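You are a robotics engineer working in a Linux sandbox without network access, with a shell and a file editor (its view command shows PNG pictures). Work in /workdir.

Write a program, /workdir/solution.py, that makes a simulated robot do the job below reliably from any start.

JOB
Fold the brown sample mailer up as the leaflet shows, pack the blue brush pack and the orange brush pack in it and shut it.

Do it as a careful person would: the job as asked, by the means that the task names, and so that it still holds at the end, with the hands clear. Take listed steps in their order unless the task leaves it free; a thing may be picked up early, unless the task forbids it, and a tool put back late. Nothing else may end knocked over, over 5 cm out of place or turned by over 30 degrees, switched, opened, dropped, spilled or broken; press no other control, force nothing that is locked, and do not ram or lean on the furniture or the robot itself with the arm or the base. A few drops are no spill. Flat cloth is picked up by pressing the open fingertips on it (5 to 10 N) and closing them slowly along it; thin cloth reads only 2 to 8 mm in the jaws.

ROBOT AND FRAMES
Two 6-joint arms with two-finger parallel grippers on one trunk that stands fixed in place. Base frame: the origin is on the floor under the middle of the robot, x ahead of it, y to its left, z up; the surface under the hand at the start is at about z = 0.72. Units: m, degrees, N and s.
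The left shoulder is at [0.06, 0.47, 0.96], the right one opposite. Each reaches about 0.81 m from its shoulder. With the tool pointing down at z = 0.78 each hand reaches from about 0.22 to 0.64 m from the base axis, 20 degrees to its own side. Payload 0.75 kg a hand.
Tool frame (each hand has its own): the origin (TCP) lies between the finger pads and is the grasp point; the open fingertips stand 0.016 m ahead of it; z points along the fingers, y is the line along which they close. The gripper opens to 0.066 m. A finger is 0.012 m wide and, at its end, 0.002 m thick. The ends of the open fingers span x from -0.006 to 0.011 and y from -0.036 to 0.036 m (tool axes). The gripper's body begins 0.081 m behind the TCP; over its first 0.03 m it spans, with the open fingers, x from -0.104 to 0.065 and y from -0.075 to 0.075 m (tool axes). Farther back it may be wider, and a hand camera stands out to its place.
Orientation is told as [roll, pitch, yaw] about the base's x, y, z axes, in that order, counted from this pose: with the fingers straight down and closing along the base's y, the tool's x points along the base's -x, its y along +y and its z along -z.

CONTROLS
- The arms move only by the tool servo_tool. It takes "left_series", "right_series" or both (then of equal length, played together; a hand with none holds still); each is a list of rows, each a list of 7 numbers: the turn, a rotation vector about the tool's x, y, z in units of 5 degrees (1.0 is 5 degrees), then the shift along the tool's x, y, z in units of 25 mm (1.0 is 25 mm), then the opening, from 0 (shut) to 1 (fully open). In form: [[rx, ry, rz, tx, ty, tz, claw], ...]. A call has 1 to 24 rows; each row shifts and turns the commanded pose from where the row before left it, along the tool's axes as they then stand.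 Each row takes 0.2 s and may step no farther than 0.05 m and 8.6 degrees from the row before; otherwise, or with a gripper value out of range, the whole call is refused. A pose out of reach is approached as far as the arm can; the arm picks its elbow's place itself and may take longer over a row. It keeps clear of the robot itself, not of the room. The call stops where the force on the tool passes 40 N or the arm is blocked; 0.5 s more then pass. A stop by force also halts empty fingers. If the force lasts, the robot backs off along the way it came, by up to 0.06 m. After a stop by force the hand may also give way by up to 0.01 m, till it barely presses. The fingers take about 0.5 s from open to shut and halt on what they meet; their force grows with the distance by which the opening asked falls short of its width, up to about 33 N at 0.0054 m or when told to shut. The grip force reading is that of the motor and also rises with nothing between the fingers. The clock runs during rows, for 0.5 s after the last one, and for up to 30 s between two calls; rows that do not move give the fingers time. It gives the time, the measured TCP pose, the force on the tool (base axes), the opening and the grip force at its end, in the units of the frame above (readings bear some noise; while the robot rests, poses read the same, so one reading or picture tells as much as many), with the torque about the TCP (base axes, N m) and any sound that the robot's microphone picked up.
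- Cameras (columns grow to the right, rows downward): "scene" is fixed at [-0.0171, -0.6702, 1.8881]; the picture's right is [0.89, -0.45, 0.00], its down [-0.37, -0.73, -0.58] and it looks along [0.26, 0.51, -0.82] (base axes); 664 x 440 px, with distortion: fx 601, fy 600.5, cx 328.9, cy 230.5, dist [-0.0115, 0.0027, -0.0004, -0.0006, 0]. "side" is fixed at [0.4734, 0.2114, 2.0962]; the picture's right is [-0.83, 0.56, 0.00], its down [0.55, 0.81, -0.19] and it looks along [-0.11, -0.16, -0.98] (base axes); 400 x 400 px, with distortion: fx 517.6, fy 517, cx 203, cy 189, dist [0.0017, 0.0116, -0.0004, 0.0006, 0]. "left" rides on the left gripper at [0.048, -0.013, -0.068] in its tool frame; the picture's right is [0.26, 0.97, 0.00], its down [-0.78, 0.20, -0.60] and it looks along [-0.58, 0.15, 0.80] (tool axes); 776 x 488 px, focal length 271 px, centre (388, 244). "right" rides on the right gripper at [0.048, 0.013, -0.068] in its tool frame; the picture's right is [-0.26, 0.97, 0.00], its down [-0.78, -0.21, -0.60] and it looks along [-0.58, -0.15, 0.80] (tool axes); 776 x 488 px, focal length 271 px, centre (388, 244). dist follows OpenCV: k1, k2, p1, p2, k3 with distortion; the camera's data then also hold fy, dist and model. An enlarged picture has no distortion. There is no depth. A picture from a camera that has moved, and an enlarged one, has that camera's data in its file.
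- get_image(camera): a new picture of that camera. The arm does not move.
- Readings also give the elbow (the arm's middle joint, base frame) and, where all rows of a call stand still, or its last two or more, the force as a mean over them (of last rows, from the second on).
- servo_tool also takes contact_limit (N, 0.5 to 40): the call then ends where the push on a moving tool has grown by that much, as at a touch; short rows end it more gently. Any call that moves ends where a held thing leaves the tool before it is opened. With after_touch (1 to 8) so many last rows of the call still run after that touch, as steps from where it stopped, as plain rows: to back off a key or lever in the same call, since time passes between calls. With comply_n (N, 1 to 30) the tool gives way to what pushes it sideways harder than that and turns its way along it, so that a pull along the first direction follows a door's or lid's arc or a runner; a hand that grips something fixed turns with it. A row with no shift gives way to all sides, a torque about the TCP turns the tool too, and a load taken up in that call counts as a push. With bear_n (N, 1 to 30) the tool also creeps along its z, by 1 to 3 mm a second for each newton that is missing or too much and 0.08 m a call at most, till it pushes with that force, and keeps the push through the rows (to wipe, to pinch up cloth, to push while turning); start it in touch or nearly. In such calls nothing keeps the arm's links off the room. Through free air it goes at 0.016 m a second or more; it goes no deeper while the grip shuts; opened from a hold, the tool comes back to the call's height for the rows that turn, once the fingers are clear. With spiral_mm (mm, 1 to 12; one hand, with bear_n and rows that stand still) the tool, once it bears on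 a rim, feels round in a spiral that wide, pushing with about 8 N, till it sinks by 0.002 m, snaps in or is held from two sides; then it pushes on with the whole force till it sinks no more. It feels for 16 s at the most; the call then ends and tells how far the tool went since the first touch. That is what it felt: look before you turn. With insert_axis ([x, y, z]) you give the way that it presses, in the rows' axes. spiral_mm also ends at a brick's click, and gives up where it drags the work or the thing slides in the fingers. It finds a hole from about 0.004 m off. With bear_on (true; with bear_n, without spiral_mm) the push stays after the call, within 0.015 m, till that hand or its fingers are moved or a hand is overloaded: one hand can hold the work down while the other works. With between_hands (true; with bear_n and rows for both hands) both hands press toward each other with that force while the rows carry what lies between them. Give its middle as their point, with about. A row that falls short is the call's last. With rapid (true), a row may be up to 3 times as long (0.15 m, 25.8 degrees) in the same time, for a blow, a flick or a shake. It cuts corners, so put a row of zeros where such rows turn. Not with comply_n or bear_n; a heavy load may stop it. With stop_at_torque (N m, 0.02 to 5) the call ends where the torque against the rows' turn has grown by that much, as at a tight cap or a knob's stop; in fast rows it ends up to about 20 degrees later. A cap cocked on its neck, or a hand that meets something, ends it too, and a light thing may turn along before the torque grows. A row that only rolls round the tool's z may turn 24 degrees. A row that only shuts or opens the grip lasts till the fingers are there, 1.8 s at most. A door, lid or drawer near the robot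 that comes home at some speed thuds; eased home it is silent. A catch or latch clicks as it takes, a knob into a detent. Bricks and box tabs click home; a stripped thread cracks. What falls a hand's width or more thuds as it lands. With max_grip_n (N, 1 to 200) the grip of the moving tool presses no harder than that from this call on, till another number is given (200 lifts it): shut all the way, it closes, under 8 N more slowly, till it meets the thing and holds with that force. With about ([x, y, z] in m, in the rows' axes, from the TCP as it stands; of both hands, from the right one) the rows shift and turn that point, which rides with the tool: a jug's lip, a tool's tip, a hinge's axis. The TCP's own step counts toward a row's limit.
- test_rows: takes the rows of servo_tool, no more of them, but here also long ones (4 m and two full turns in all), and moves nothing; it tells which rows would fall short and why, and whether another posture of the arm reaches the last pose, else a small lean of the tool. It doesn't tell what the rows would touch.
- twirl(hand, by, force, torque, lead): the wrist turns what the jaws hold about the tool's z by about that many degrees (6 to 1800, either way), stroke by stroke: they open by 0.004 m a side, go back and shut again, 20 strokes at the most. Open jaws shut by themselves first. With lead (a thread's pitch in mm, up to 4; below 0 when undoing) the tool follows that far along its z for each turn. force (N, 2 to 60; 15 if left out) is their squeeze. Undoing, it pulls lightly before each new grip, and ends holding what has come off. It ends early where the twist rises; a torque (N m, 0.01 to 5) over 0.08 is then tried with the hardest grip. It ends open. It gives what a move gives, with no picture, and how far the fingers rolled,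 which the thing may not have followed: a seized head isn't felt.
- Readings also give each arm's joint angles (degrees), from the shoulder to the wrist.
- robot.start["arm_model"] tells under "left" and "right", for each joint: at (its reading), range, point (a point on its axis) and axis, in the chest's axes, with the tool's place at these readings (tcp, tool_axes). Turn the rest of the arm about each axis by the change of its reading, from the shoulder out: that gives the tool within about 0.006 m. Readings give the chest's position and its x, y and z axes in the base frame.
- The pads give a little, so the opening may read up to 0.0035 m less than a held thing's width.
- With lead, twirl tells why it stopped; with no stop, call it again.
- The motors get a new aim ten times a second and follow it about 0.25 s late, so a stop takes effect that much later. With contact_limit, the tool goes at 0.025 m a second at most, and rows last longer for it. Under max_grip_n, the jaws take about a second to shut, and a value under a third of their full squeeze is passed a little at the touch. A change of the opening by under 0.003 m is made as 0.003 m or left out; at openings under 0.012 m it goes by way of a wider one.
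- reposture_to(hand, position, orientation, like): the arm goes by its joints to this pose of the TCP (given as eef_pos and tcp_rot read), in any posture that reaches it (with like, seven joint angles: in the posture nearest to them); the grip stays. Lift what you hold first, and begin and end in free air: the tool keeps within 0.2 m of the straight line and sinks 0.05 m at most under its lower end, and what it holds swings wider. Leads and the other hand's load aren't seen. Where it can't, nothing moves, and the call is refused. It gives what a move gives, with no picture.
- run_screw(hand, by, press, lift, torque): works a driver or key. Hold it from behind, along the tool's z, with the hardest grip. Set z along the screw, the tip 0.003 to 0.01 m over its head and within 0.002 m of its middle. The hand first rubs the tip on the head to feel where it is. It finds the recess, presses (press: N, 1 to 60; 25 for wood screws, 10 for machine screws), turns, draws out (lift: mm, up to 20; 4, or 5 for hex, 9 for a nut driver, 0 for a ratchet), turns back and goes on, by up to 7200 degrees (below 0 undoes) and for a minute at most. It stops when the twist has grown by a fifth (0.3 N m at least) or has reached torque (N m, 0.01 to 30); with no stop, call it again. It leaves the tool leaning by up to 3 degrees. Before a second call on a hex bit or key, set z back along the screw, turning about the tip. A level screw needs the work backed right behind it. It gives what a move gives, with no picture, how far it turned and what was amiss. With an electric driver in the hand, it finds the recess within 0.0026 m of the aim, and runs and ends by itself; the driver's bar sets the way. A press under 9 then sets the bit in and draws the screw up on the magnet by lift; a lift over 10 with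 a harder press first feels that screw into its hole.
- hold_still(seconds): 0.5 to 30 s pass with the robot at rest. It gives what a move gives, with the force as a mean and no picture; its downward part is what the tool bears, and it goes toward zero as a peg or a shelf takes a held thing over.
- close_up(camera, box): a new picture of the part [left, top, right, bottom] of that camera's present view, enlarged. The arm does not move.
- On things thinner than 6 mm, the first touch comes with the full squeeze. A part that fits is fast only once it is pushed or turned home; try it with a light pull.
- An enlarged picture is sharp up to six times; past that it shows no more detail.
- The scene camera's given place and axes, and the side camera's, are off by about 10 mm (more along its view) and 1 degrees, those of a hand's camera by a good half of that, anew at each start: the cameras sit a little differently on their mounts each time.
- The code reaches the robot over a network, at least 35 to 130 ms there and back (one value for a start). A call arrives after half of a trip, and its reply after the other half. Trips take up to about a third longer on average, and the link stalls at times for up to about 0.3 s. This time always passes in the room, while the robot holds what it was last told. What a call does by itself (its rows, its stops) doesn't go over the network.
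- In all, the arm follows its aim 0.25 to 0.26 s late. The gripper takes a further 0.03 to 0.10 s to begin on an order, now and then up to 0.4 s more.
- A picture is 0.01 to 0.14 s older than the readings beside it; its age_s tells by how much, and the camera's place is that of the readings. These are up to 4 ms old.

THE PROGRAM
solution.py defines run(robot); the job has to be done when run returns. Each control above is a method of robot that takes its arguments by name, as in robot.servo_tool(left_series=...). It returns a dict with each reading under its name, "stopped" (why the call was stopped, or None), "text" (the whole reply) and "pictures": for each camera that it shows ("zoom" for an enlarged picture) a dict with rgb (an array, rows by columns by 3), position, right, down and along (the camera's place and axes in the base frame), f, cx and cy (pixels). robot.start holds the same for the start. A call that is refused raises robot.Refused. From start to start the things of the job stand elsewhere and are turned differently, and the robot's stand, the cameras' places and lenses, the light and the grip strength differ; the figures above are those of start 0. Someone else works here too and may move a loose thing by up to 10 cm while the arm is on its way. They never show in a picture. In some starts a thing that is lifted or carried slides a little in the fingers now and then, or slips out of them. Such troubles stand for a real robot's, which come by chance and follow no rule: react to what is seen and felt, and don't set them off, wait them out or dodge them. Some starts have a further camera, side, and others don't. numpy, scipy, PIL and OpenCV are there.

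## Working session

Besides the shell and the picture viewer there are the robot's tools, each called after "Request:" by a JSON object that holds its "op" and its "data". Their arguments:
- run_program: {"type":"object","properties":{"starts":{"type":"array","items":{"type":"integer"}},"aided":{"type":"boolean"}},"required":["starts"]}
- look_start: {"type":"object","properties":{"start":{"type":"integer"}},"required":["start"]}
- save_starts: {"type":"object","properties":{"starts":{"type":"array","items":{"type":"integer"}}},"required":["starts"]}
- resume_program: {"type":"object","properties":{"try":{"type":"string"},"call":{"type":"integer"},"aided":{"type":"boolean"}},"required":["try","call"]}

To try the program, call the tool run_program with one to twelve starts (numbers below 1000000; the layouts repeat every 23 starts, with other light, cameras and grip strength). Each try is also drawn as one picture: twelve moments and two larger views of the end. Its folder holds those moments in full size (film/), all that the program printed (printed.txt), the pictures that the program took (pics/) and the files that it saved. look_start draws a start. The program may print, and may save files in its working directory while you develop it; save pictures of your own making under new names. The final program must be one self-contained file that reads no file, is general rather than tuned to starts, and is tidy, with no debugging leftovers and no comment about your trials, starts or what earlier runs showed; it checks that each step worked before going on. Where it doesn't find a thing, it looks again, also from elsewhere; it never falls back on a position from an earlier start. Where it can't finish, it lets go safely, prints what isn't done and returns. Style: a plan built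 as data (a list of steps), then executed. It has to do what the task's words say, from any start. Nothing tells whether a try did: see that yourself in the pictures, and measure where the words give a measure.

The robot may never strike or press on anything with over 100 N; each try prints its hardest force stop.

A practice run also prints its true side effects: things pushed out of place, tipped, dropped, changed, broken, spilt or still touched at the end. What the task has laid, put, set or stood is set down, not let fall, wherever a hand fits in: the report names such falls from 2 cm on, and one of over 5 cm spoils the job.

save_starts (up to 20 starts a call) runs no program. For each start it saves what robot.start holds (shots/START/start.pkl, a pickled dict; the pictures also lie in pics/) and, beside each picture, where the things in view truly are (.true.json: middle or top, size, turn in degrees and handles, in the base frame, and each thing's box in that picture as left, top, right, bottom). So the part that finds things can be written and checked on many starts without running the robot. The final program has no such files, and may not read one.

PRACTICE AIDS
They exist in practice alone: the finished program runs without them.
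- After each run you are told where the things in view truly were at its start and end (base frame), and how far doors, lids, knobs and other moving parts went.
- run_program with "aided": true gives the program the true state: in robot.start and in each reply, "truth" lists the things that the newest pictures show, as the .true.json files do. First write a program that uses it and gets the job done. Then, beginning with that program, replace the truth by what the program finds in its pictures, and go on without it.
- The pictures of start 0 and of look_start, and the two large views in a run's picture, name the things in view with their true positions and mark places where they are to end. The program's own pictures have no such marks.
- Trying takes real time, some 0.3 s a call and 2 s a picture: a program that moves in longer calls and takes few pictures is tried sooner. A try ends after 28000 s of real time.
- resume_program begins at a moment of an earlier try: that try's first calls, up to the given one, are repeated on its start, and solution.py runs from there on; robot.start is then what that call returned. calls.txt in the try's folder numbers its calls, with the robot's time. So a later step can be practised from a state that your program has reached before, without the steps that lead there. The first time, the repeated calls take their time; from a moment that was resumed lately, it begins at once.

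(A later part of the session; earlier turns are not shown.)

```bash
cd /workdir/dev; cat steps.py
```

```text
## Common moves
# Shoulder and elbow angles at which a hand is out of the way.
HOME={'left':np.array([5,-15,105.]),'right':np.array([30,-5,95.])}
def home(b,*hands):
    """take hands up and aside"""
    for h in hands:
        if abs(b.arm[h].qg[:3]-HOME[h]).max()>3: travel(b,h,np.r_[HOME[h],b.arm[h].qg[3:]])
def stand_off(b,h,goal,*offsets):
    """a waypoint above another and behind it, by the first of these offsets (mm) that the arm has room for"""
    p,R,width,q=goal; P=np.array([p+(UPWARD*rise-R[:,2]*back)/1000 for rise,back in offsets]); spare=room_near(b,h,P,np.array([R]*len(P)),q)[1]
    return P[np.minimum(spare[:len(P)],-1.5).argmax()],R,width
def hover(b,h,goal,rise,back=0):
    """travel to a pose above a waypoint and behind it (mm)"""
    p,R,width=stand_off(b,h,goal,(rise,back),(rise,max(back,33)),(0.7*rise,max(back,33))); travel(b,h,b.arm[h].joints(p,R,goal[3]),width)
def approach(b,h,goal,rise,back=0):
    """come down to a waypoint, once a mailer that no hand holds is seen to be in its place"""
    hover(b,h,goal,rise,back); p,R,width,_=goal
    if not b.holder: glance(b,h)
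    b.move(h,[(p-R[:,2]*back/1000,R,width)]*(back>0)+[goal],step=0.02,free=True)
def leave(b,h,rise,back=0):
    """draw a hand back along its fingers, then up (mm); where the arm lacks the room, it cuts the corner"""
    start=*b.here(h),b.arm[h].qg; corner=stand_off(b,h,start,(0,back),(0.3*rise,back),(0.3*rise,0.6*back),(0.3*rise,0)); b.bear(h,0)
    b.move(h,[corner]*(back>0)+[stand_off(b,h,start,(rise,back),(rise,max(back,33)),(0.7*rise,max(back,33)),(rise,0))],step=0.02)
def shut_jaws(way):
    """the same waypoints with the jaws told to shut"""
    return [(p,R,0,*q) for p,R,_,*q in way]
def outline(angles,below=0.035):
    """the cut edges near the table (m, mailer frame)"""
    Rs,ts=panel_frames(angles); P=np.einsum('nij,nj->ni',Rs[S_PANEL],S_POINT)+ts[S_PANEL]
    return P[(S_HINGE<0)&(P[:,2]<below),:2]
def pose_of(b):
    """the mailer's x, y and yaw"""
    return np.array([*b.c[:2],rv(b.M)[2]])
def set_pose(b,pose):
    """take the mailer to lie at this x, y and yaw"""
    b.M,b.c=turned(pose)
def tray_gap(b,P):
    """how far sets of points keep from the tray; below zero where they reach into it"""
    q=abs((P-b.tray[:2])@ex([0,0,b.tray[2]])[:2,:2])-[0.085,0.095]
    return (np.linalg.norm(np.maximum(q,0),axis=-1)+np.minimum(q.max(-1),0)).min(-1)
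def route_to(b,P,goal,apart):
    """the poses on the way to a place, by the least detour that keeps an outline off the tray"""
    start=pose_of(b); gap=lambda pose:tray_gap(b,placed(P,pose)); needs=np.minimum(apart,gap(start)+0.001*np.arange(54))-0.002
    detours=np.array([[start,(start[0],max(y*out,start[1]),start[2]),(goal[0],y,goal[2]),goal] for y in np.arange(goal[1],0.4,0.01) for out in (0,1)])
    routes=[[p+(q-p)*u for p,q in zip(stops,stops[1:]) for u in np.arange(1,19)/18 if np.abs(q-p).max()>1e-3] for stops in detours]
    lacks=[max([0]+[need-gap(pose) for need,pose in zip(needs,route)]) for route in routes]; b.note('   route %d start gap %.3f lack %.3f'%(np.argmin(lacks),gap(start),min(lacks)))
    return routes[np.argmin(lacks)][2::3]
def leeway(b,h,stations,places):
    """for each place of the mailer, the degrees that the joints have to spare in the pose that serves best at all stations"""
    M=ex(places[:,2:]*UPWARD); c=np.c_[places[:,:2],np.full(len(places),TABLE)]
    def spare(p,R):
        p=c[:,None]+(p-b.c)@b.M@M.transpose(0,2,1)
        return room(b,h,p.reshape(-1,3),(M[:,None]@b.M.T@R).reshape(-1,3,3))[1].reshape(2,len(places),-1)
    return np.min([spare(*station[:2]) for station in stations],axis=0).max((0,2))
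def find_place(b,P,best,scale,needs,apart=0.016):
    """a route for an outline to a clear place near the best one, at which the hands reach what they need"""
    grid=np.stack(np.meshgrid(np.arange(0.3,0.45,0.005),np.arange(0,0.36,0.01),np.arange(-39,19,3)),-1).reshape(-1,3); cost=(((grid-best)/scale)**2).sum(1); grid=grid*[1,1,RAD]
    spread=lambda P:grid[:,None,:2]+P@ex(grid[:,2:]*UPWARD)[:,:2,:2].transpose(0,2,1); Q=spread(P); x=Q[...,0]; floor=spread(np.array(PANELS['floor'][3])/1000)
    clear=np.nonzero((x.min(1)>0.178)&(x.max(1)<b.span[1]+0.003)&(floor[...,0].min(1)>b.span[0]-0.015)&(tray_gap(b,Q)>apart)&(tray_gap(b,(Q+grid[:,None,:2])/2)>0))[0]
    if not len(clear): raise Short('no place for the mailer')
    near=clear[np.argsort(cost[clear])[:2000]]; spare=np.array([leeway(b,h,stations,grid[near]) for h,stations in needs])
    k=(cost[near]+((np.maximum(11-spare,0)/2)**2+40*(spare<2)).sum(0)).argmin(); goal=grid[near[k]]; b.note('   place %s spare %s'%((goal*[1,1,57.3]).round(3),spare[:,k].round()))
    return route_to(b,P,goal,apart)
def carry(b,h,route,force=2):
    """slide the held mailer along a route"""
    home(b,OTHER[h]); p,R=b.arm[h].goal; p,R=(p-b.c)@b.M,b.M.T@R; b.target=route[-1] if route else pose_of(b); b.bear(h,force)
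    if route: b.move(h,[(c+M@p,M@R,0) for M,c in map(turned,route)],step=0.015,ang=3)
    set_pose(b,b.target); b.note('carried to %s'%(pose_of(b)*[1,1,57.3]).round(3),h)
def arrived(b):
    """whether the mailer was seen where it was carried to"""
    return b.target is not None and (abs(pose_of(b)-b.target)<np.array([0.02,0.025,8*RAD])*(1+0.3*b.attempt)).all()
## Finding the work
# Where the cameras look first (x, y, yaw); nothing is grasped before it has been seen.
LOOK_FOR_MAILER,LOOK_FOR_TRAY=(0.38,0.2,0),(0.47,-0.2,0)
def note_room(b):
    """take the strip of table that the flat blank spans as the room to work in; the leaflet stands behind it"""
    x=placed(outline({}),pose_of(b))[:,0]; b.span=x.min(),x.max()+0.008; b.leaflet=x.max()+0.015,b.c[1]
def find_blank(b):
    """look over the table with either hand till the flat mailer is seen"""
    seen=[]; middle=b.c
    for h,aside in (('left',0),('right',-0.1),('left',0.15),('right',-0.3)):
        seen.append(gaze(b,h,patch(middle+[0,aside,0],(0.18,0.26)),(0.4,0.46,0.52),seen)); view=seen[-1]
        pose,match,share=locate(view,view.brown,OUTLINES,TABLE,middle+[0,aside,0],0.22,np.arange(-60,61,3)*RAD,0.006); b.note('   blank %s %.2f %.2f'%((pose*[1,1,57.3]).round(3),match,share))
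        if match>0.7 and share>0.4: set_pose(b,pose); return note_room(b)
        home(b,h)
    raise Short('the flat mailer is not to be seen')
def survey(b):
    """find the flat mailer and the tray, and calibrate both arms on the mailer"""
    b.ang=dict.fromkeys(HINGES,0); b.seen=None; b.tray=np.array(LOOK_FOR_TRAY); set_pose(b,LOOK_FOR_MAILER); b.leaflet=b.c[0]+0.14,b.c[1]
    for h,a in b.arm.items(): a.cal=np.zeros(12); a.shots=[]; a.cast=None; b.swing(h,np.r_[HOME[h],0,90,45]); b.jaws(h,66)
    find_blank(b)
    for h in HANDS: gather(b,h,7); note_room(b); home(b,h)
    locate_tray(b); home(b,'right'); gather(b,'left',1); note_room(b); b.compare()
    if shots_apart(b)>6+2*b.attempt: raise Short('the pictures of the mailer disagree')
    b.seen=state_of(b)
## The front and back walls
def astride(b,hinge,out,r,roll,width,z=0,most=8):
    """a station with one fingertip at a hinge and the hand rolled away from the panel"""
    hinge,out=np.array([*hinge,0.]),np.array([*out,0.])
    return leaned(b,hinge+out*r+UPWARD*(2.7+2*sin(max(roll,0))+z),UPWARD*cos(roll)-out*sin(roll),-out*cos(roll)-UPWARD*sin(roll),width,dict.fromkeys(('front','fearL','fearR'),0),most=most,scale=8)
def unbite(b,h):
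    """slip the jaws off a panel that they have squeezed up"""
    a=b.arm[h]; a.goal=a.pose; a.qg=a.q.copy(); a.claw=max(0,a.width-2); b.bear(h,0)
    b.move(h,[b.here(h,(0,0,2)),b.here(h,(0,0,5)),b.here(h,(0,0,9),0,min(66,a.claw+9)),b.here(h,(0,0,14),8,66),b.here(h,(0,0,18),22,66)]); b.note('let go',h)
def lever(b,h,hinge,out,length,top=48,most=8):
    """stand one fingertip behind a flat panel's hinge, squeeze its free edge with the other and roll the hand"""
    r=-2.5; wide=length+4-r; lean=-np.degrees(2.5/wide); at=lambda *v:astride(b,hinge,out,r,*v,most=most)
    way=steer(b,h,[at(lean,wide,5),at(lean,wide,-0.5)]+[at(a,length-r-1) for a in np.linspace(0,top,5)[1:]],rigid=True)
    approach(b,h,way[0],60); b.settle(h); b.move(h,way[1:2],step=0.002)
    b.press(h,(0,0,-20),1); b.note('pressed',h); b.jaws(h,0,18); b.note('bite',h)
    b.move(h,shut_jaws(way[2:]),step=0.004,ang=2,resume=False); b.note('rolled',h); b.wait(2); unbite(b,h)
def creasing(b,hinge):
    """the stations at which one finger, the other standing on the floor, folds the pinched front wall far over"""
    return [astride(b,hinge,(-1,0),*v) for v in ((-2,0,3),(-2,0,50),(-4,0,56,6),(-19,0,66,6),(-19,0,66),(-19,0,40),(-19,10,26),(-19,26,21),(-19,44,11))]
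def crimp(b,h,hinge,route):
    """close the jaws astride the lifted front wall till it stands pinched between them; while it is low, lever it higher first"""
    a=b.arm[h]; out=(-1,0); wide=min(66,62.4*cos(b.ang['front'])+10); at=lambda *v:astride(b,hinge,out,-2,*v)
    later=carried(b,at(0,0),route[2::3])+[s for station in creasing(b,hinge)[2::3] for s in carried(b,station,route[-1:])]
    way=steer(b,h,[at(0,wide,z) for z in (35,5)]+[at(roll,wide) for roll in range(0,45,11)]+later,rigid=True)
    approach(b,h,way[0],40); b.move(h,way[1:2],free=True); b.settle(h); b.move(h,way[2:3],step=0.002); b.press(h,(0,0,-8),1); b.note('pressed',h)
    def opened(w,width): p,R=w[:2]; return p-R[:,1]*np.sign(R[:,1]@b.M@[*out,0])*(wide-width)/2000,R,width
    if b.ang['front']<34:
        span=wide-11; b.move(h,[opened(way[2],span-3)],step=0.004,resume=False,max_grip_n=14); b.note('bite',h); span=a.width
        b.move(h,[(*opened(w,span)[:2],span-4) for w in way[3:7]],step=0.004,ang=2,resume=False); b.note('rolled',h); b.wait(2)
        b.move(h,[opened(w,wide) for w in way[6:1:-1]],step=0.006,resume=False); b.note('back',h)
    for w in way[2:7]:
        was=np.inf
        while a.width<was-2.5:
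            was=a.width; b.move(h,[opened(w,max(0,was-7))],step=0.003,ang=3,resume=False,max_grip_n=20); b.note('crimp',h)
            if a.width<6: b.jaws(h,0,30); b.move(h,[opened(way[2],0)]); return True
    b.wait(2); unbite(b,h); return False
def nudge(b,h,far):
    """push the flat blank away from the robot by its thumb notch"""
    at=lambda X,z:leaned(b,np.array([X,0,z]),np.array([sin(24),0,cos(24)]),np.array([0,1.,0]),0,{},most=8)
    way=steer(b,h,[at(-115,8),at(-115,1),at(-109+far,1)],rigid=True)
    approach(b,h,way[0],60); b.settle(h,0.002); b.move(h,way[1:2],step=0.003); b.press(h,(0,0,-3),1); b.note('down',h)
    b.move(h,[b.here(h,(6+far,0,0))],step=0.004); b.note('nudged',h); b.move(h,[b.here(h,(-3,0,4))]); leave(b,h,60); b.c=b.c+b.M[:,0]*far/1000; look(b,h)
def front_wall(b,h):
    """lever the front wall off the table, pinch it upright, slide the blank clear by it and crease it"""
    hinge=-51.5,-42 if pose_of(b)[2]>0 else 42; notch=(-51.5,0),(-1,0)
    for _ in range(3):
        lack=max(0.185-(p[:,None]+BODY@R.transpose(0,2,1))[...,0].min(1).max() for p,R,*_ in (astride(b,*notch,-2.5,-2.5,60),astride(b,hinge,(-1,0),-2,0,66)))
        if lack>0: nudge(b,h,min(1000*lack+4,18))
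    b.span=b.span[0],max(b.span[1],placed(outline({}),pose_of(b))[:,0].max()); route=lambda:find_place(b,outline({'front':85}),(0.345,0.18,-3),(0.02,0.03,4),[(h,[astride(b,hinge,(-1,0),-2,0,60,most=0)])])
    for _ in range(6):
        if b.ang['front']<14: lever(b,h,*notch,53.5,most=16)
        elif crimp(b,h,hinge,route()): break
        leave(b,h,50); b.ang['front']=max(b.ang['front'],24); look(b,h,'front')
    else: raise Short('the front wall does not come up')
    b.note('pinched',h,az=90,el=10); carry(b,h,route(),1); b.bear(h,6); b.c=b.c+b.M[:,0]*(b.finger(h,(1,0,0))[0]+50.2)/1000
    way=steer(b,h,creasing(b,hinge),holding=True)
    b.move(h,way[:2]); b.bear(h,0); b.move(h,way[2:5],step=0.006); b.press(h,(0,0,-10),1)
    b.move(h,way[5:],step=0.006,ang=3,max_grip_n=28); b.note('over',h,az=90,el=10); b.wait(4)
    b.move(h,way[:4:-1]); b.note('off',h); leave(b,h,110); b.ang['front']=80; look(b,h,'front',views=2)
def pin(b,h):
    """pin the blank to the table by its right flap"""
    approach(b,h,(*b.tip((20,-203,9),(0.2,-0.55,0.8),(0,1,0)),np.array([50,40,90,0,60,0])),90); b.settle(h,0.002)
    b.move(h,[b.here(h,(0,0,-4))],step=0.003); b.press(h,(0,0,-12))
def lift_ear(b,h):
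    """lever a back ear off the table, as a handle for the back wall"""
    lever(b,h,(80,90),(0,1),48,44); leave(b,h,100); b.ang['bearL']=24; look(b,h,'bearL')
def flipped(h,w):
    """a waypoint with the joint angles of the flipped wrist"""
    q=ik(h,*w[:2],True)
    if q is None: raise Short('out of reach for the %s arm'%h)
    return *w,q
def raise_back(b,h):
    """take the lifted ear and swing the back wall up by it"""
    out=(1,0,0); fork=lambda a,d,z,up,w=66:b.on('bearL',{'bearL':a},(97,90+d,z),(sin(15),cos(15)*cos(up),cos(15)*sin(up)),out,w,(0,0,-1))
    approach(b,h,flipped(h,fork(15,68,-9,28)),90); b.settle(h); b.note('before',h)
    b.move(h,[fork(18,36,-6,26),fork(32,34,-3,14),fork(46,30,-1.5,0),fork(46,16,-1.5,0),fork(46,16,-1.5,0,14)],step=0.006)
    b.jaws(h,0,28); b.note('ear gripped',h); b.bear(h,2)
    roll=lambda th:b.on('bearL',{'back':th,'bearL':np.interp(th,[0,45,85],[46,33,0])},(97,106,0),(sin(15),cos(15),0),out)
    if b.arm[h].width>1.2: b.move(h,[roll(th) for th in np.linspace(0,104,15)[1:]]); b.note('roll',h); b.wait(2); b.move(h,[roll(th) for th in (90,80,70,60)]); b.ang.update(back=52,bearL=12)
    b.bear(h,0); b.jaws(h,40); b.note('rest',h); leave(b,h,60,40); look(b,h,'back','bearL')
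def press_back(b,h):
    """take the back wall by its edge and press it far over, so that it springs back to upright"""
    out=(1,0,0); under=(0,0,-1); deep=lambda th,y=81,w=0:b.on('back',{'back':th},(109,y,0),(sin(25),cos(25),0),out,w); start=b.ang['back']
    approach(b,h,flipped(h,deep(start,150,44)),40); b.move(h,[deep(start,81,44)]); b.jaws(h,0,28); b.note('wall gripped',h)
    if not 1<b.arm[h].width<7: raise Short('the back wall is not in the jaws')
    b.bear(h,2); b.move(h,[deep(th) for th in np.linspace(start,120,9)[1:]]); b.note('roll',h,az=90,el=30)
    def push(th,r,u):
        lag=u*(th-112); n=np.array([-sin(lag),0,-cos(lag)]); along=np.array([cos(lag),0,-sin(lag)])
        return b.on('back',{'back':th},(51.5+r,81,-1.35),along*sin(25+5*u)+np.array([0,cos(25),0])+n*0.15*u,along,3+u*47,under)
    b.move(h,[push(122,56,0.5),push(124,54,1)],step=0.003); b.note('open',h,az=90,el=5)
    b.move(h,[push(130,52,1),push(136,50.5,1),push(141,50,1)],step=0.004); b.note('push',h)
    b.press(h,b.M@[-4,0,-20]); b.note('pressed',h,az=90,el=5); b.wait(5); b.bear(h,0)
    back=lambda th:b.on('back',{'back':th},(98,81,-1.35),(sin(25),cos(25),-0.1),out,50,under)
    b.arm[h].claw=55; b.move(h,[(*w[:2],55) for w in (push(126,48,1),back(112),back(100),back(88),back(75))]); b.note('off',h)
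    leave(b,h,90,80); b.ang.update(back=82,bearL=0,bearR=-4); look(b,h,'back','lid','front',views=2)
## Holding the mailer and sliding it about
def front_grip(b,h,width=0,shift=0):
    """a station for holding the upright front wall near its end"""
< truncated lines 194-356 >
...ners way_back')
# Where a pack belongs (mm, mailer frame): its least X, its greatest offset in Y, and where and at what lean it is set down.
Berth=namedtuple('Berth','front aside place lean',defaults=(None,None))
def boxed(b,name):
    """the corners of a pack as last seen (mm, mailer frame)"""
    return (pack_corners(b.packs[name])-b.c)@b.M*1000
def packed(b,name,berth):
    """whether a pack was seen to lie inside, far enough from the front wall and from where the wings go"""
    if name not in b.packs: return False
    P=boxed(b,name)
    return (abs(P)<[58,90,58]).all() and abs(P[:,1].mean())<berth.aside+b.attempt and P[:,0].min()>berth.front-2*b.attempt
def pack_way(b,h,pack,place,lean,tilts,most):
    """the waypoints that take a pack to a place (mm, mailer frame), far end first and with the hand leaning away from the lid"""
    M=upright(pack.axes); wide=2*pack.half[0]
    ways=[(M@ex([0,0,end*np.pi]),attitude(np.array([0,-sin(t),cos(t)]),np.array([0,m,0.])),ex([0,side*RAD,0]),ex([-tilt*RAD,0,0])@ex([0,-lean*RAD,0]),np.array([0,y,pack.half[2]-11]),((t-18)/18)**2+(side/4)**2+((tilt-tilts[0])/3)**2+((y+26)/12)**2)
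          for end in (0,1) for t in range(6,most+1,8) for m in (1,-1) for side in (0,7,-7,14,-14) for tilt in tilts for y in (-26,-10)]
    E,R,S,T,grip,dislike=map(np.array,zip(*ways)); turn=lambda R,P:np.einsum('nij,nj->ni',R,P); low=abs(T[:,2])@pack.half
    pick=lambda rise,width:(pack.centre+turn(E,grip+UPWARD*(rise+abs(S[:,2,:1])*wide/4)-S@R@[4,0,16])/1000,E@S@R,width,{},(),dislike*(rise==0))
    put=lambda P:(b.c+(turn(T,grip-R@[4,0,16])+P+UPWARD*low[:,None])@b.M.T/1000,b.M@T@R,wide+6,{},(),0)
    aside=put((-20,-250,80)); lifted=pick(50 if (pack.centre-b.c)@b.M[:,1]<-0.15 else 95,wide)
    return steer(b,h,[pick(0,wide+20),lifted,(aside[0],*lifted[1:]),aside]+[put(np.add(place,over)) for over in ((-20,0,85),(-4,0,55),0)],keep=1200,rigid=True,turn=180)
def stopover(b):
    """a free place on the table between the hands (mm, mailer frame)"""
    places=block(range(-80,121,10),range(-420,-199,10),(1,)); room=block((-35,0,35),np.linspace(-75,75,7),(0,))
    for place in places[np.argsort(np.linalg.norm(places-[-20,-250,0],axis=1))]:
        if tray_gap(b,placed((place+room)[:,:2]/1000,pose_of(b)))>0.012: return place
    raise Short('no free place on the table')
def two_tips(b,P,width):
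    """a station for both fingertips, side by side along the packs, round a point inside the mailer"""
    return leaned(b,P+np.array([0,width/2,0]),np.array([-sin(12),0,cos(12)]),np.array([0,1.,0]),width,{},most=20,step=4)
def shove_pack(b,name,berth):
    """reach down astride the wall that a pack lies too near to, and push the pack off it with the back of the inner finger"""
    P=boxed(b,name); top=P[np.argsort(P[:,2])[4:]].mean(0); del b.packs[name]; forward=P[:,0].min()<berth.front; h='left' if forward or top[1]>0 else 'right'; home(b,OTHER[h])
    if forward: out,foot,wall,face,lean,panels=np.array([-1.,0,0]),(0,np.average(P[:,1],weights=np.exp(-P[:,0]/20)),12),50,-berth.front-6,0,['front','fearL','fearR']
    else: out,foot,wall,face,lean,panels=np.array([0,SIDE[h],0.]),(np.clip(top[0],-8,22),0,12),86,FLAT[1],26,chain(h)+[k+'ear'+h[0].upper() for k in 'fb']
    body=np.array([-sin(lean),0,cos(lean)]); end=face+2+0.43*(top[2]-12); at=lambda reach,rise:leaned(b,foot+out*reach+body*rise,body,-out,46,dict.fromkeys(panels,0),most=20,step=4,scale=10)
    way=steer(b,h,[at(*v) for v in ((wall-15,70),(wall-15,42),(wall-1,32),(wall-1,0),(end,0),(end+4,0),(end+4,70))],rigid=True)
    approach(b,h,way[0],40); b.move(h,way[1:3]); b.settle(h); b.move(h,way[3:5],step=0.004); b.note('shoved',h,az=180,el=70); b.move(h,way[5:]); leave(b,h,30); look(b,h); locate_pack(b,h,name,b.c)
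def carry_pack(b,h,name,way):
    """pick a pack up, if it is still in its place, and set it down at the end of its way"""
    a=b.arm[h]; pack=b.packs.pop(name); wide=2*pack.half[0]
    hover(b,h,way[0],60); b.want(name); worth,near=fit_pack(b,[snap(b,h)],name,pack); b.found(name,near,worth); turn=upright(near.axes)@upright(pack.axes).T
    if worth<0.3 or np.linalg.norm((near.centre-pack.centre)[:2])>0.012 or turn[0,0]<cos(10): raise Short('the %s has been moved'%name)
    way[:2]=[(np.r_[near.centre[:2],pack.centre[2]]+turn@(p-pack.centre),turn@R,*rest) for p,R,*rest in way[:2]]
    b.move(h,[(way[0][0]-UPWARD*b.deeper/1000,*way[0][1:])],step=0.015,free=True); b.jaws(h,0,18); b.note('pack gripped',h); p,R=a.pose; corners=(pack_corners(near)-p)@R
    if a.width<5: b.deeper=min(b.deeper+7,14)
    for i,w in enumerate(way[1:],1):
        if not wide-6<a.width<wide+6: raise Short('the %s is not in the jaws'%name)
        b.load=Load(corners,shut_jaws(way[i-1::-1]))
        if i==len(way)-2: glance(b,h)
        b.move(h,shut_jaws([w]),step=0.008 if i==len(way)-1 else 0.02,ang=7,resume=False)
    b.note('pack down',h,az=-90,el=10); b.load=None; b.send({h:[(a.qc,width) for width in wide+np.array([-3,1,5,8])]})
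    b.move(h,[b.here(h,(0,0,25)),b.here(h,(-10,0,90))]); b.note('pack in',h,az=180,el=70)
def pack_in(b,h,name,berth):
    """bring a pack to its place in the mailer; where no grip serves at both ends, set it down on the table on the way"""
    look(b,h,'back','lid'); pack=locate_pack(b,h,name,b.packs[name].centre if name in b.packs else b.tray)
    if packed(b,name,berth): return
    if over_floor(b,pack): return shove_pack(b,name,berth)
    most=30 if b.attempt else 22
    try: way=pack_way(b,h,pack,berth.place,berth.lean,(4,),most)
    except NoWay:
        place=stopover(b); carry_pack(b,h,name,pack_way(b,h,pack,place,0,(0,),54))
        way=pack_way(b,h,locate_pack(b,h,name,b.c+b.M@place/1000),berth.place,berth.lean,(4,),most)
    carry_pack(b,h,name,way); look(b,h); locate_pack(b,h,name,b.c)
def push_back(b,h,name,berth):
    """push a pack against the back wall with two fingertips, aslant if it lies off the middle"""
    if name not in b.packs or b.attempt: locate_pack(b,h,name,b.c)
    if packed(b,name,berth): return
    P=boxed(b,name); face=max(P[:,0].min(),-16); Y=P[:,1].mean()
    if face>berth.front: return shove_pack(b,name,berth)
    del b.packs[name]; at=lambda X,z,done=0:two_tips(b,(X,Y-done*np.clip(Y,face-13,13-face),z),44)
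    way=steer(b,h,[at(face-12,72),at(face-11,40),at(face-10,13)]+[at(face-6+u*(13-face),13,u) for u in (0,0.5,1)]+[at(0,20,1),at(-8,75,1)],turn=20)
    approach(b,h,way[0],40); b.move(h,way[1:6],step=0.006); b.note('pushed',h,az=90,el=20); b.move(h,way[6:]); leave(b,h,30); look(b,h); locate_pack(b,h,name,b.c)
## The lid
def beside(b,h,panel,A,P,width,finger,leans,best,pushed=()):
    """a station for a hand that comes from the side with its jaws across a panel of the lid"""
    s=SIDE[h]; options=[(t,m) for t in leans for m in (1,-1)]; turn=panel_frames(A)[0][NAMES.index(panel)]
    ways=[b.tip(P,turn@(sin(t),s*cos(t),0),turn@(m*cos(t),-m*s*sin(t),0),width,None if finger is None else turn@(0,0,finger)) for t,m in options]
    return np.array([w[0] for w in ways]),np.array([w[1] for w in ways]),width,A,pushed,np.array([((t-best)/20)**2 for t,m in options])
def fold_tuck(b,h):
    """take the tuck flap by its edge and bend it over"""
    s=SIDE[h]; back,lid,start=[b.ang[k] for k in ('back','lid','tuck')]
    def at(a,width=0,Y=60):
        A={'back':back,'tuck':a,'lid':lid+np.interp(a-start,[0,30],[0,4])}; station=beside(b,h,'tuck',A,point('tuck',A,(242,s*Y,0)),width,None,range(-16,49,8),8)
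        return (*station[:3],{**A,'tuck':a+180},(),station[5])
    way=steer(b,h,[at(start,36,100),at(start,36)]+[at(a) for a in np.linspace(start,112+4*min(b.attempt,3),7)[1:]]+[at(66),at(66,30),at(66,30,100)],rigid=True)
    approach(b,h,way[0],30,20); b.move(h,way[1:2]); b.jaws(h,0,30); b.note('flap gripped',h,az=200)
    b.move(h,way[2:8],step=0.008,ang=6); b.note('flap folded',h,az=200); b.wait(3); b.move(h,way[8:],ang=6); leave(b,h,30,20); b.note('flap done',h); b.ang['tuck']=63; look(b,h,'tuck','lid')
def fold_wing(b,h):
    """push a wing in with one finger and squeeze it against the lid with the other behind"""
    s=SIDE[h]; name='wing'+h[0].upper(); back,lid,start=[b.ang[k] for k in ('back','lid',name)]
    def at(a,width=66,gap=0,out=0,give=0):
        A={'back':back,name:a,'lid':lid+give}; return beside(b,h,'lid',A,point(name,A,(172,s*(124+out),-2.5-gap)),width,1,range(-8,41,8),16,[name])
    push=[at(a,give=np.interp(a-start,[0,20,70,110],[0,6,6,0])*(start<60)) for a in np.linspace(start,128,7)]
    way=steer(b,h,[at(start,gap=16,out=30),at(start,gap=14)]+push+[at(160,15.5-1.5*max(b.attempt-1,0)*(start>60)),at(120),at(90),at(90,gap=25)],rigid=True)
    approach(b,h,way[0],30,20); b.move(h,way[1:9]); b.note('wing in',h,az=90*s,el=60); b.move(h,way[9:10],step=0.005,max_grip_n=200); b.note('wing over',h,az=90*s,el=60); b.wait(5)
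    b.move(h,way[10:12],step=0.006,ang=3); b.move(h,way[12:],step=0.015); leave(b,h,30,40); b.note('wing done',h); b.ang[name]=93; look(b,h,name,'lid')
def shut_lid(b,h):
    """take the lid and its flap between the fingers, bring them down with the flap inside the front wall, and press them home"""
    s=SIDE[h]; look(b,h,'lid','tuck'); lid,flap=b.ang['lid']+b.ang['back']-90,b.ang['tuck']
    def vee(lid,flap,gap=0,width=None,roll=0):
        A={'back':b.ang['back'],'lid':lid+90-b.ang['back'],'tuck':flap}; rear,front=point('lid',A,(182.1,s*45,-1.35)),point('tuck',A,(246.1,s*45,-1.35))
        across=ex([0,roll*RAD,0])@unit(rear-front); up=np.cross(across,[0,1.,0])
        return leaned(b,rear+up*gap,unit(up+[0,s,0]),across,width or np.linalg.norm(rear-front),A,['lid','tuck'],scale=30)
    fold=[vee(a,np.interp(a,[lid,max(44,lid+1)],[flap,114])) for a in np.linspace(lid,66,8)]; down=vee(90,90,0,66,45)
    way=steer(b,h,[vee(lid,flap,25,66),vee(lid,flap,3,66),*fold,vee(68,100,0,50,10),vee(76,96,0,66,25),vee(84,92,0,66,36),down] if lid<72 else [vee(90,90,45,66,45),down])
    approach(b,h,way[0],30,20); b.move(h,way[1:3]); b.note('vee',h,az=90*s,el=5)
    for part in (way[3:10],way[10:]):
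        if part: b.move(h,part,step=0.007,max_grip_n=200); b.note('shutting',h,az=-90*s,el=5)
    for force in (6,14,20):
        b.press(h,(0,0,-force),2); b.note('pressed',h); b.shut=b.finger(h,(1,0,0))[2]<70.5+0.5*b.attempt
        if b.shut: break
    b.wait(5); leave(b,h,60); b.note('shut',h,az=200); b.ang.update(lid=90,tuck=90); look(b,h,'lid','tuck',views=2); b.note('later',h)
## The plan and its execution
def back_off(b):
    """set a held pack back, open both hands and lift them clear"""
    for a in b.arm.values(): a.goal=a.pose; a.qg=a.q.copy(); a.cmd=a.rp,a.rR; a.qc=a.q.copy(); a.bear=np.zeros(3)
    acts=[lambda:b.move('right',b.load.way_back,step=0.015,ang=7,resume=False)] if b.load and b.arm['right'].width>10 else []
    for h in sorted(HANDS,key=lambda h:bool(b.holder) and h==HOLDS[b.holder].hand):
        low=b.arm[h].goal[0][2]<TABLE+0.25; acts+=[lambda h=h:b.jaws(h,min(66,b.arm[h].width+24))]
        acts+=[lambda h=h:leave(b,h,0,40),lambda h=h:leave(b,h,60)]*int(low)+[lambda h=h:home(b,h)]
    for act in acts:
        try: act()
        except (Short,b.r.Refused) as why: print('  while backing off:',why)
    b.holder=b.load=None
# A step: its name, its action and arguments, how the mailer is held, the hinges it moves and the check that it is done.
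Step=namedtuple('Step','what act args holder hinges done')
def past(**angles):
    """a check that hinges were seen beyond these angles"""
    return lambda b:all(b.ang[k]>a for k,a in angles.items())
def ear_step(h,wall):
    """the step that turns an ear in"""
    ear=wall[0]+'ear'+h[0].upper(); return Step('turn the %s %s ear in'%(h,wall),turn_ear,(h,wall),OTHER[h]+(' lid' if wall=='back' else ' front'),[ear],past(**{ear:84}))
def raise_step(h):
    """the step that raises an outer wall"""
    return Step('raise the %s outer wall'%h,raise_wall,(h,),OTHER[h]+' front',chain(h),past(**{chain(h)[0]:32}))
def roll_step(h):
    """the step that rolls a side wall in"""
    return Step('roll the %s wall in'%h,roll_wall,(h,),OTHER[h]+' front',chain(h),lambda b:latched(b,h))
def pack_step(what,act,h,name,berth):
    """a step that brings a pack to its berth"""
    return Step(what%name,act,(h,name,berth),None,(),lambda b:packed(b,name,berth))
PLAN=[Step('find the mailer and the tray',survey,(),None,(),lambda b:b.seen is not None),
 Step('fold the front wall up',front_wall,('left',),None,['front'],past(front=70)),
 Step('lift a back ear',lift_ear,('left',),'pin',['bearL'],past(bearL=14)),
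 Step('raise the back wall',raise_back,('left',),'pin',['back','bearL'],past(back=35)),
 Step('crease the back wall',press_back,('left',),'pin',['back'],lambda b:b.ang['back']>82-3*b.attempt),
 Step('bring the mailer near',slide,('left',ear_place),'left lid',(),arrived),
 ear_step('right','back'),ear_step('left','back'),ear_step('left','front'),
 Step('shift the mailer for its right side',slide,('left',flap_place),'left front',(),arrived),ear_step('right','front'),raise_step('right'),
 Step('draw the mailer near',slide,('left',wall_place),'left front',(),arrived),raise_step('left'),roll_step('left'),roll_step('right'),
 Step('make room for packing',slide,('left',pack_place),'left front',(),arrived),
 pack_step('pack the %s',pack_in,'right',PACKS[0],Berth(-17,13,(6,-2,4),24)),
 pack_step('push the %s to the back',push_back,'left',PACKS[0],Berth(8,6)),
 pack_step('pack the %s',pack_in,'right',PACKS[1],Berth(-44,7,(-11,-3,4),12)),
 Step('fold the tuck flap',fold_tuck,('right',),'left front',['tuck'],lambda b:b.ang['tuck']>58-3*b.attempt),
 Step('fold the right wing',fold_wing,('right',),'left front',['wingR'],past(wingR=86)),
 Step('fold the left wing',fold_wing,('left',),'side',['wingL'],past(wingL=86)),
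 Step('shut the lid',shut_lid,('left',),None,['lid','tuck'],lambda b:b.shut and b.ang['lid']>82 and b.ang['tuck']>75)]
def attempt(b,step):
    """do one step till its check is met; after a mishap, back off and look again, and bring the mailer back within reach"""
    slides=[other for other in PLAN[:PLAN.index(step)] if other.act is slide]; crowded=0; b.target=None
    for tries in range(8):
        b.attempt=min(tries,4)
        try:
            if b.astray:
                back_off(b)
                if b.seen is not None: look(b,HANDS[1-tries%2],*step.hinges,'wingL','wingR',views=2)
                b.astray=False
                if step.done(b): return True
                if crowded and slides: hold_by(b,slides[-1].holder if crowded%2 else 'left lid'); slide(b,*slides[-1].args); b.target=None
            hold_by(b,step.holder)
            if step.args and not step.holder: home(b,OTHER[step.args[0]])
            step.act(b,*step.args)
            if step.done(b): return True
            print('  not yet')
        except Exception as why:
            b.failed(why); print('  stopped:',why); b.astray=True; crowded=(crowded+1)*isinstance(why,NoWay)
    return False
WINGGAP=int(__import__("os").environ.get("WG",24))
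```

```bash
cd /workdir/dev; sed -n 192,290p steps.py
```

```text
def front_grip(b,h,width=0,shift=0):
    """a station for holding the upright front wall near its end"""
    s=SIDE[h]; leans=[(t,m) for t in range(4,37,4) for m in (s,-s)]
    ways=[b.tip(point('front',{'front':88},(-95.5-0.45*max(t-20,0),s*(56-0.25*max(t-20,0)),-shift)),(-cos(t)*cos(88),s*sin(t),cos(t)*sin(88)),(0,m,0),width) for t,m in leans]
    return np.array([w[0] for w in ways]),np.array([w[1] for w in ways]),width,{'front':0},(),np.array([((t-20)/10)**2+4*(m!=s) for t,m in leans])
def borne(station):
    """the station that the arm is sent to when it bears down at another"""
    return station[0]-UPWARD*0.012,station[1],0,dict.fromkeys(HINGES,0),(),0
def tipped(b,p,R):
    """what poses become when the mailer is tipped up about its back edge"""
    edge=b.c+b.M@[0.0515,0,0]; turn=ex(b.M[:,1]*18*RAD)
    return edge+(p-edge)@turn.T,turn@R
def front_need(b,h,tipping=False):
    """what a hand has to reach to hold the front wall, even after a drift, and perhaps to tip the mailer by it"""
    grip=front_grip(b,h); p,R=grip[:2]
    return h,[(p-R[:,:,2]*0.033,R),borne(grip),(p-b.M[:,0]*0.006,R)]+[tipped(b,p,R)]*tipping
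def tips_next(b,h):
    """whether a hand that takes the front wall will have to tip the mailer, for the other to raise a flat side wall"""
    return b.ang[chain(OTHER[h])[0]]<32 and b.ang['fearL']>75
def take_front(b,h):
    """hold the mailer by its front wall, clear of where it and the lid's flaps will go"""
    grip=front_grip(b,h); out=62*cos(b.ang['front'])
    later=[(*grip[:3],{'front':0,'lid':6,'tuck':112 if b.ang['tuck']<50 else 70},(),0)]*(len(b.latched)==2)+[(*tipped(b,*grip[:2]),*borne(grip)[2:])]*int(tips_next(b,h))
    way=steer(b,h,[front_grip(b,h,np.clip(2*out+18,30 if b.latched else 48,66),max(0,out-25)),grip,borne(grip),*later,grip],rigid=True)
    approach(b,h,way[0],60,30); b.jaws(h,0); b.note('front gripped',h)
    if not 1<b.arm[h].width<7: raise Short('the front wall is not in the jaws')
    b.bear(h,2); b.move(h,way[1:2]); b.ang['front']=88
def lid_grip(b,h,back,Y,width,most=41):
    """a station for holding the lid by its side, just above the back wall"""
    A={'back':back,'lid':0}; station=beside(b,h,'lid',A,point('lid',A,(130,SIDE[h]*Y,0)),width,None,range(1,most+1,8),15)
    return (*station[:3],{'back':0,'lid':0,'sway':(back,)},(),station[5])
def take_lid(b,h):
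    """hold the mailer by its upright lid, clear of where it may be carried"""
    start=b.ang['back']+b.ang['lid']; held=89 if b.latched else 80; grip=lid_grip(b,h,held,60,0)
    way=steer(b,h,[lid_grip(b,h,start,150,66),lid_grip(b,h,start,60,66),grip]+carried(b,grip,ear_place(b)[2::3]),rigid=True)
    approach(b,h,way[0],40,15); b.move(h,way[1:2],step=0.015); b.jaws(h,0); b.note('lid gripped',h)
    if not 1<b.arm[h].width<7: raise Short('the lid is not in the jaws')
    b.bear(h,2); b.move(h,way[2:3]); b.ang['back']=held-b.ang['lid']
def take_side(b,h):
    """hold the mailer by a finished side wall, leaning away from the lid"""
    s=SIDE[h]; body=np.array([-sin(26),0,cos(26)]); at=lambda width,back=0:leaned(b,np.array([-14,s*(90+width/2),46])+body*back,body,np.array([0,s,0]),width,dict.fromkeys(chain(h)+[k+'ear'+h[0].upper() for k in 'fb'],0),most=20,step=4)
    way=steer(b,h,[at(30,45),at(30),borne(at(10)),at(10)],rigid=True)
    approach(b,h,way[0],30,20); b.move(h,way[1:2]); b.jaws(h,0,20); b.note('side gripped',h,az=200)
    if not 5<b.arm[h].width<17: raise Short('the side wall is not in the jaws')
def bear_down(b,h):
    """press the held mailer on the table"""
    b.bear(h,10); b.move(h,[b.here(h)])
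# A way to hold the mailer: the hand, how it takes hold, and how far (mm) it draws back to let go.
Hold=namedtuple('Hold','hand take back')
HOLDS={'pin':Hold('right',pin,0),'side':Hold('right',take_side,65),**{h+' lid':Hold(h,take_lid,95) for h in HANDS},**{h+' front':Hold(h,take_front,40) for h in HANDS}}
def let_go(b):
    """end the hold on the mailer"""
    h,take,back=HOLDS[b.holder]; b.bear(h,0)
    if back: b.move(h,[b.here(h,width=30)])
    leave(b,h,85,back)
    if take is take_front and not b.latched: b.ang['front']=84
    home(b,h); b.holder=None
def hold_by(b,holder):
    """change over to this way of holding the mailer: pinned flat, by a wall or the lid, or not at all"""
    if b.holder and (b.holder!=holder or holder!='pin' and b.arm[HOLDS[holder].hand].width<0.8): let_go(b)
    if b.holder==holder: return
    h,take,_=HOLDS[holder]; home(b,OTHER[h])
    if take is not pin: look(b,h,'back' if take is take_lid else 'front')
    take(b,h); b.holder=holder
    if take is not pin: bear_down(b,h); look(b,OTHER[h],'back')
    if take is take_lid and abs(b.finger(h,UPWARD)[1])>75: raise Short('the jaws hold only a wing')
def ear_needs(b,e):
    """what the right hand has to reach to turn its front (-1) or back (1) ear"""
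    R=b.M@np.array([tilted(t,az)@attitude(UPWARD,np.array([cos(r),sin(r),0])) for t in (40,60) for az in (-80,-110) for r in range(0,360,90)])
    return [('right',[(b.c+(b.M@P-R@[4,0,16])/1000,R)]) for P in ((e*84,-158,48),(e*37,-56,28))]
def ear_place(b):
    """a route to where the right hand can turn its back ear and hold the mailer for the left ears"""
    return find_place(b,outline(b.ang),(0.355,0.12,-3),(0.03,0.03,8),[*ear_needs(b,1),front_need(b,'right'),('right',[lid_grip(b,'right',80,Y,0,9) for Y in (60,183)])])
def flap_place(b):
    """a route to where the right hand can turn its front ear and get under its side flap"""
    flap=[flap_finger(b,'right',-1,P,up,66) for P,up in (((-24,-255,13),45),((6,-100,76),26),((6,-260,85),34))]
    return find_place(b,outline(b.ang),(0.355,0.12,0),(0.03,0.03,6),[*ear_needs(b,-1),front_need(b,'left',True),('right',flap)])
def wall_place(b):
    """a route to where the right hand reaches its side wall well, once that is raised"""
    P=np.vstack([outline(b.ang,0.008),block(np.linspace(-0.05,0.05,11),(-0.096,),(0,))[:,:2]])
    return find_place(b,P,(0.345,0.05,3),(0.02,0.04,8),[front_need(b,'left'),front_need(b,'right',True),('right',[wall_jaws(b,'right',21,-6,8,most=20)])],0.008)
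def pack_place(b):
    """a route to where the tray is clear of the lid"""
    return find_place(b,outline(b.ang,0.008),(0.355,0.155,3),(0.02,0.03,6),[front_need(b,h) for h in HANDS],0.008)
def slide(b,h,place):
    """carry the held mailer to a place and see that it got there"""
    carry(b,h,place(b)); bear_down(b,h); look(b,OTHER[h],'back'); b.place=pose_of(b)
## The ears and the side walls
def turn_ear(b,h,wall):
    """push an ear in with the fingertips, far past square, and let it come back"""
    s=SIDE[h]; e=1 if wall=='back' else -1; panel=wall[0]+'ear'+h[0].upper(); start=b.ang[panel]
    def at(a,gap=0,rise=0):
        P=point(panel,{**b.ang,panel:a},(e*78,s*np.interp(a,[25,70],[129 if wall=='back' else 124,128]),-4.5-gap))
        station=poke(b,P+UPWARD*rise,{panel:a},[panel]); wing=edge_gap((station[0]-b.c)@b.M*1000,ATTITUDES,b.ang,['wing'+h[0].upper()])
        return (*station[:5],(np.maximum(WINGGAP-wing,0)/4)**2)
    way=steer(b,h,[poke(b,np.array([e*84,s*158,48]),{},[panel]),at(start,12,4)]+[at(a) for a in np.linspace(start,157+4*min(b.attempt,2),9)]+[at(a) for a in (130,105,86)]+[at(86,14,4),poke(b,np.array([e*15,s*140,55]),{panel:86},[panel])])
    approach(b,h,way[0],60); b.note('start',h)
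    b.move(h,way[1:11],step=0.012,ang=6); b.note('ear in',h,az=90*s,el=50,half=0.17); b.wait(4)
    b.move(h,way[11:],step=0.02,ang=7); leave(b,h,55); b.note('ear done',h); b.ang[panel]=91; look(b,h,panel,wall)
```

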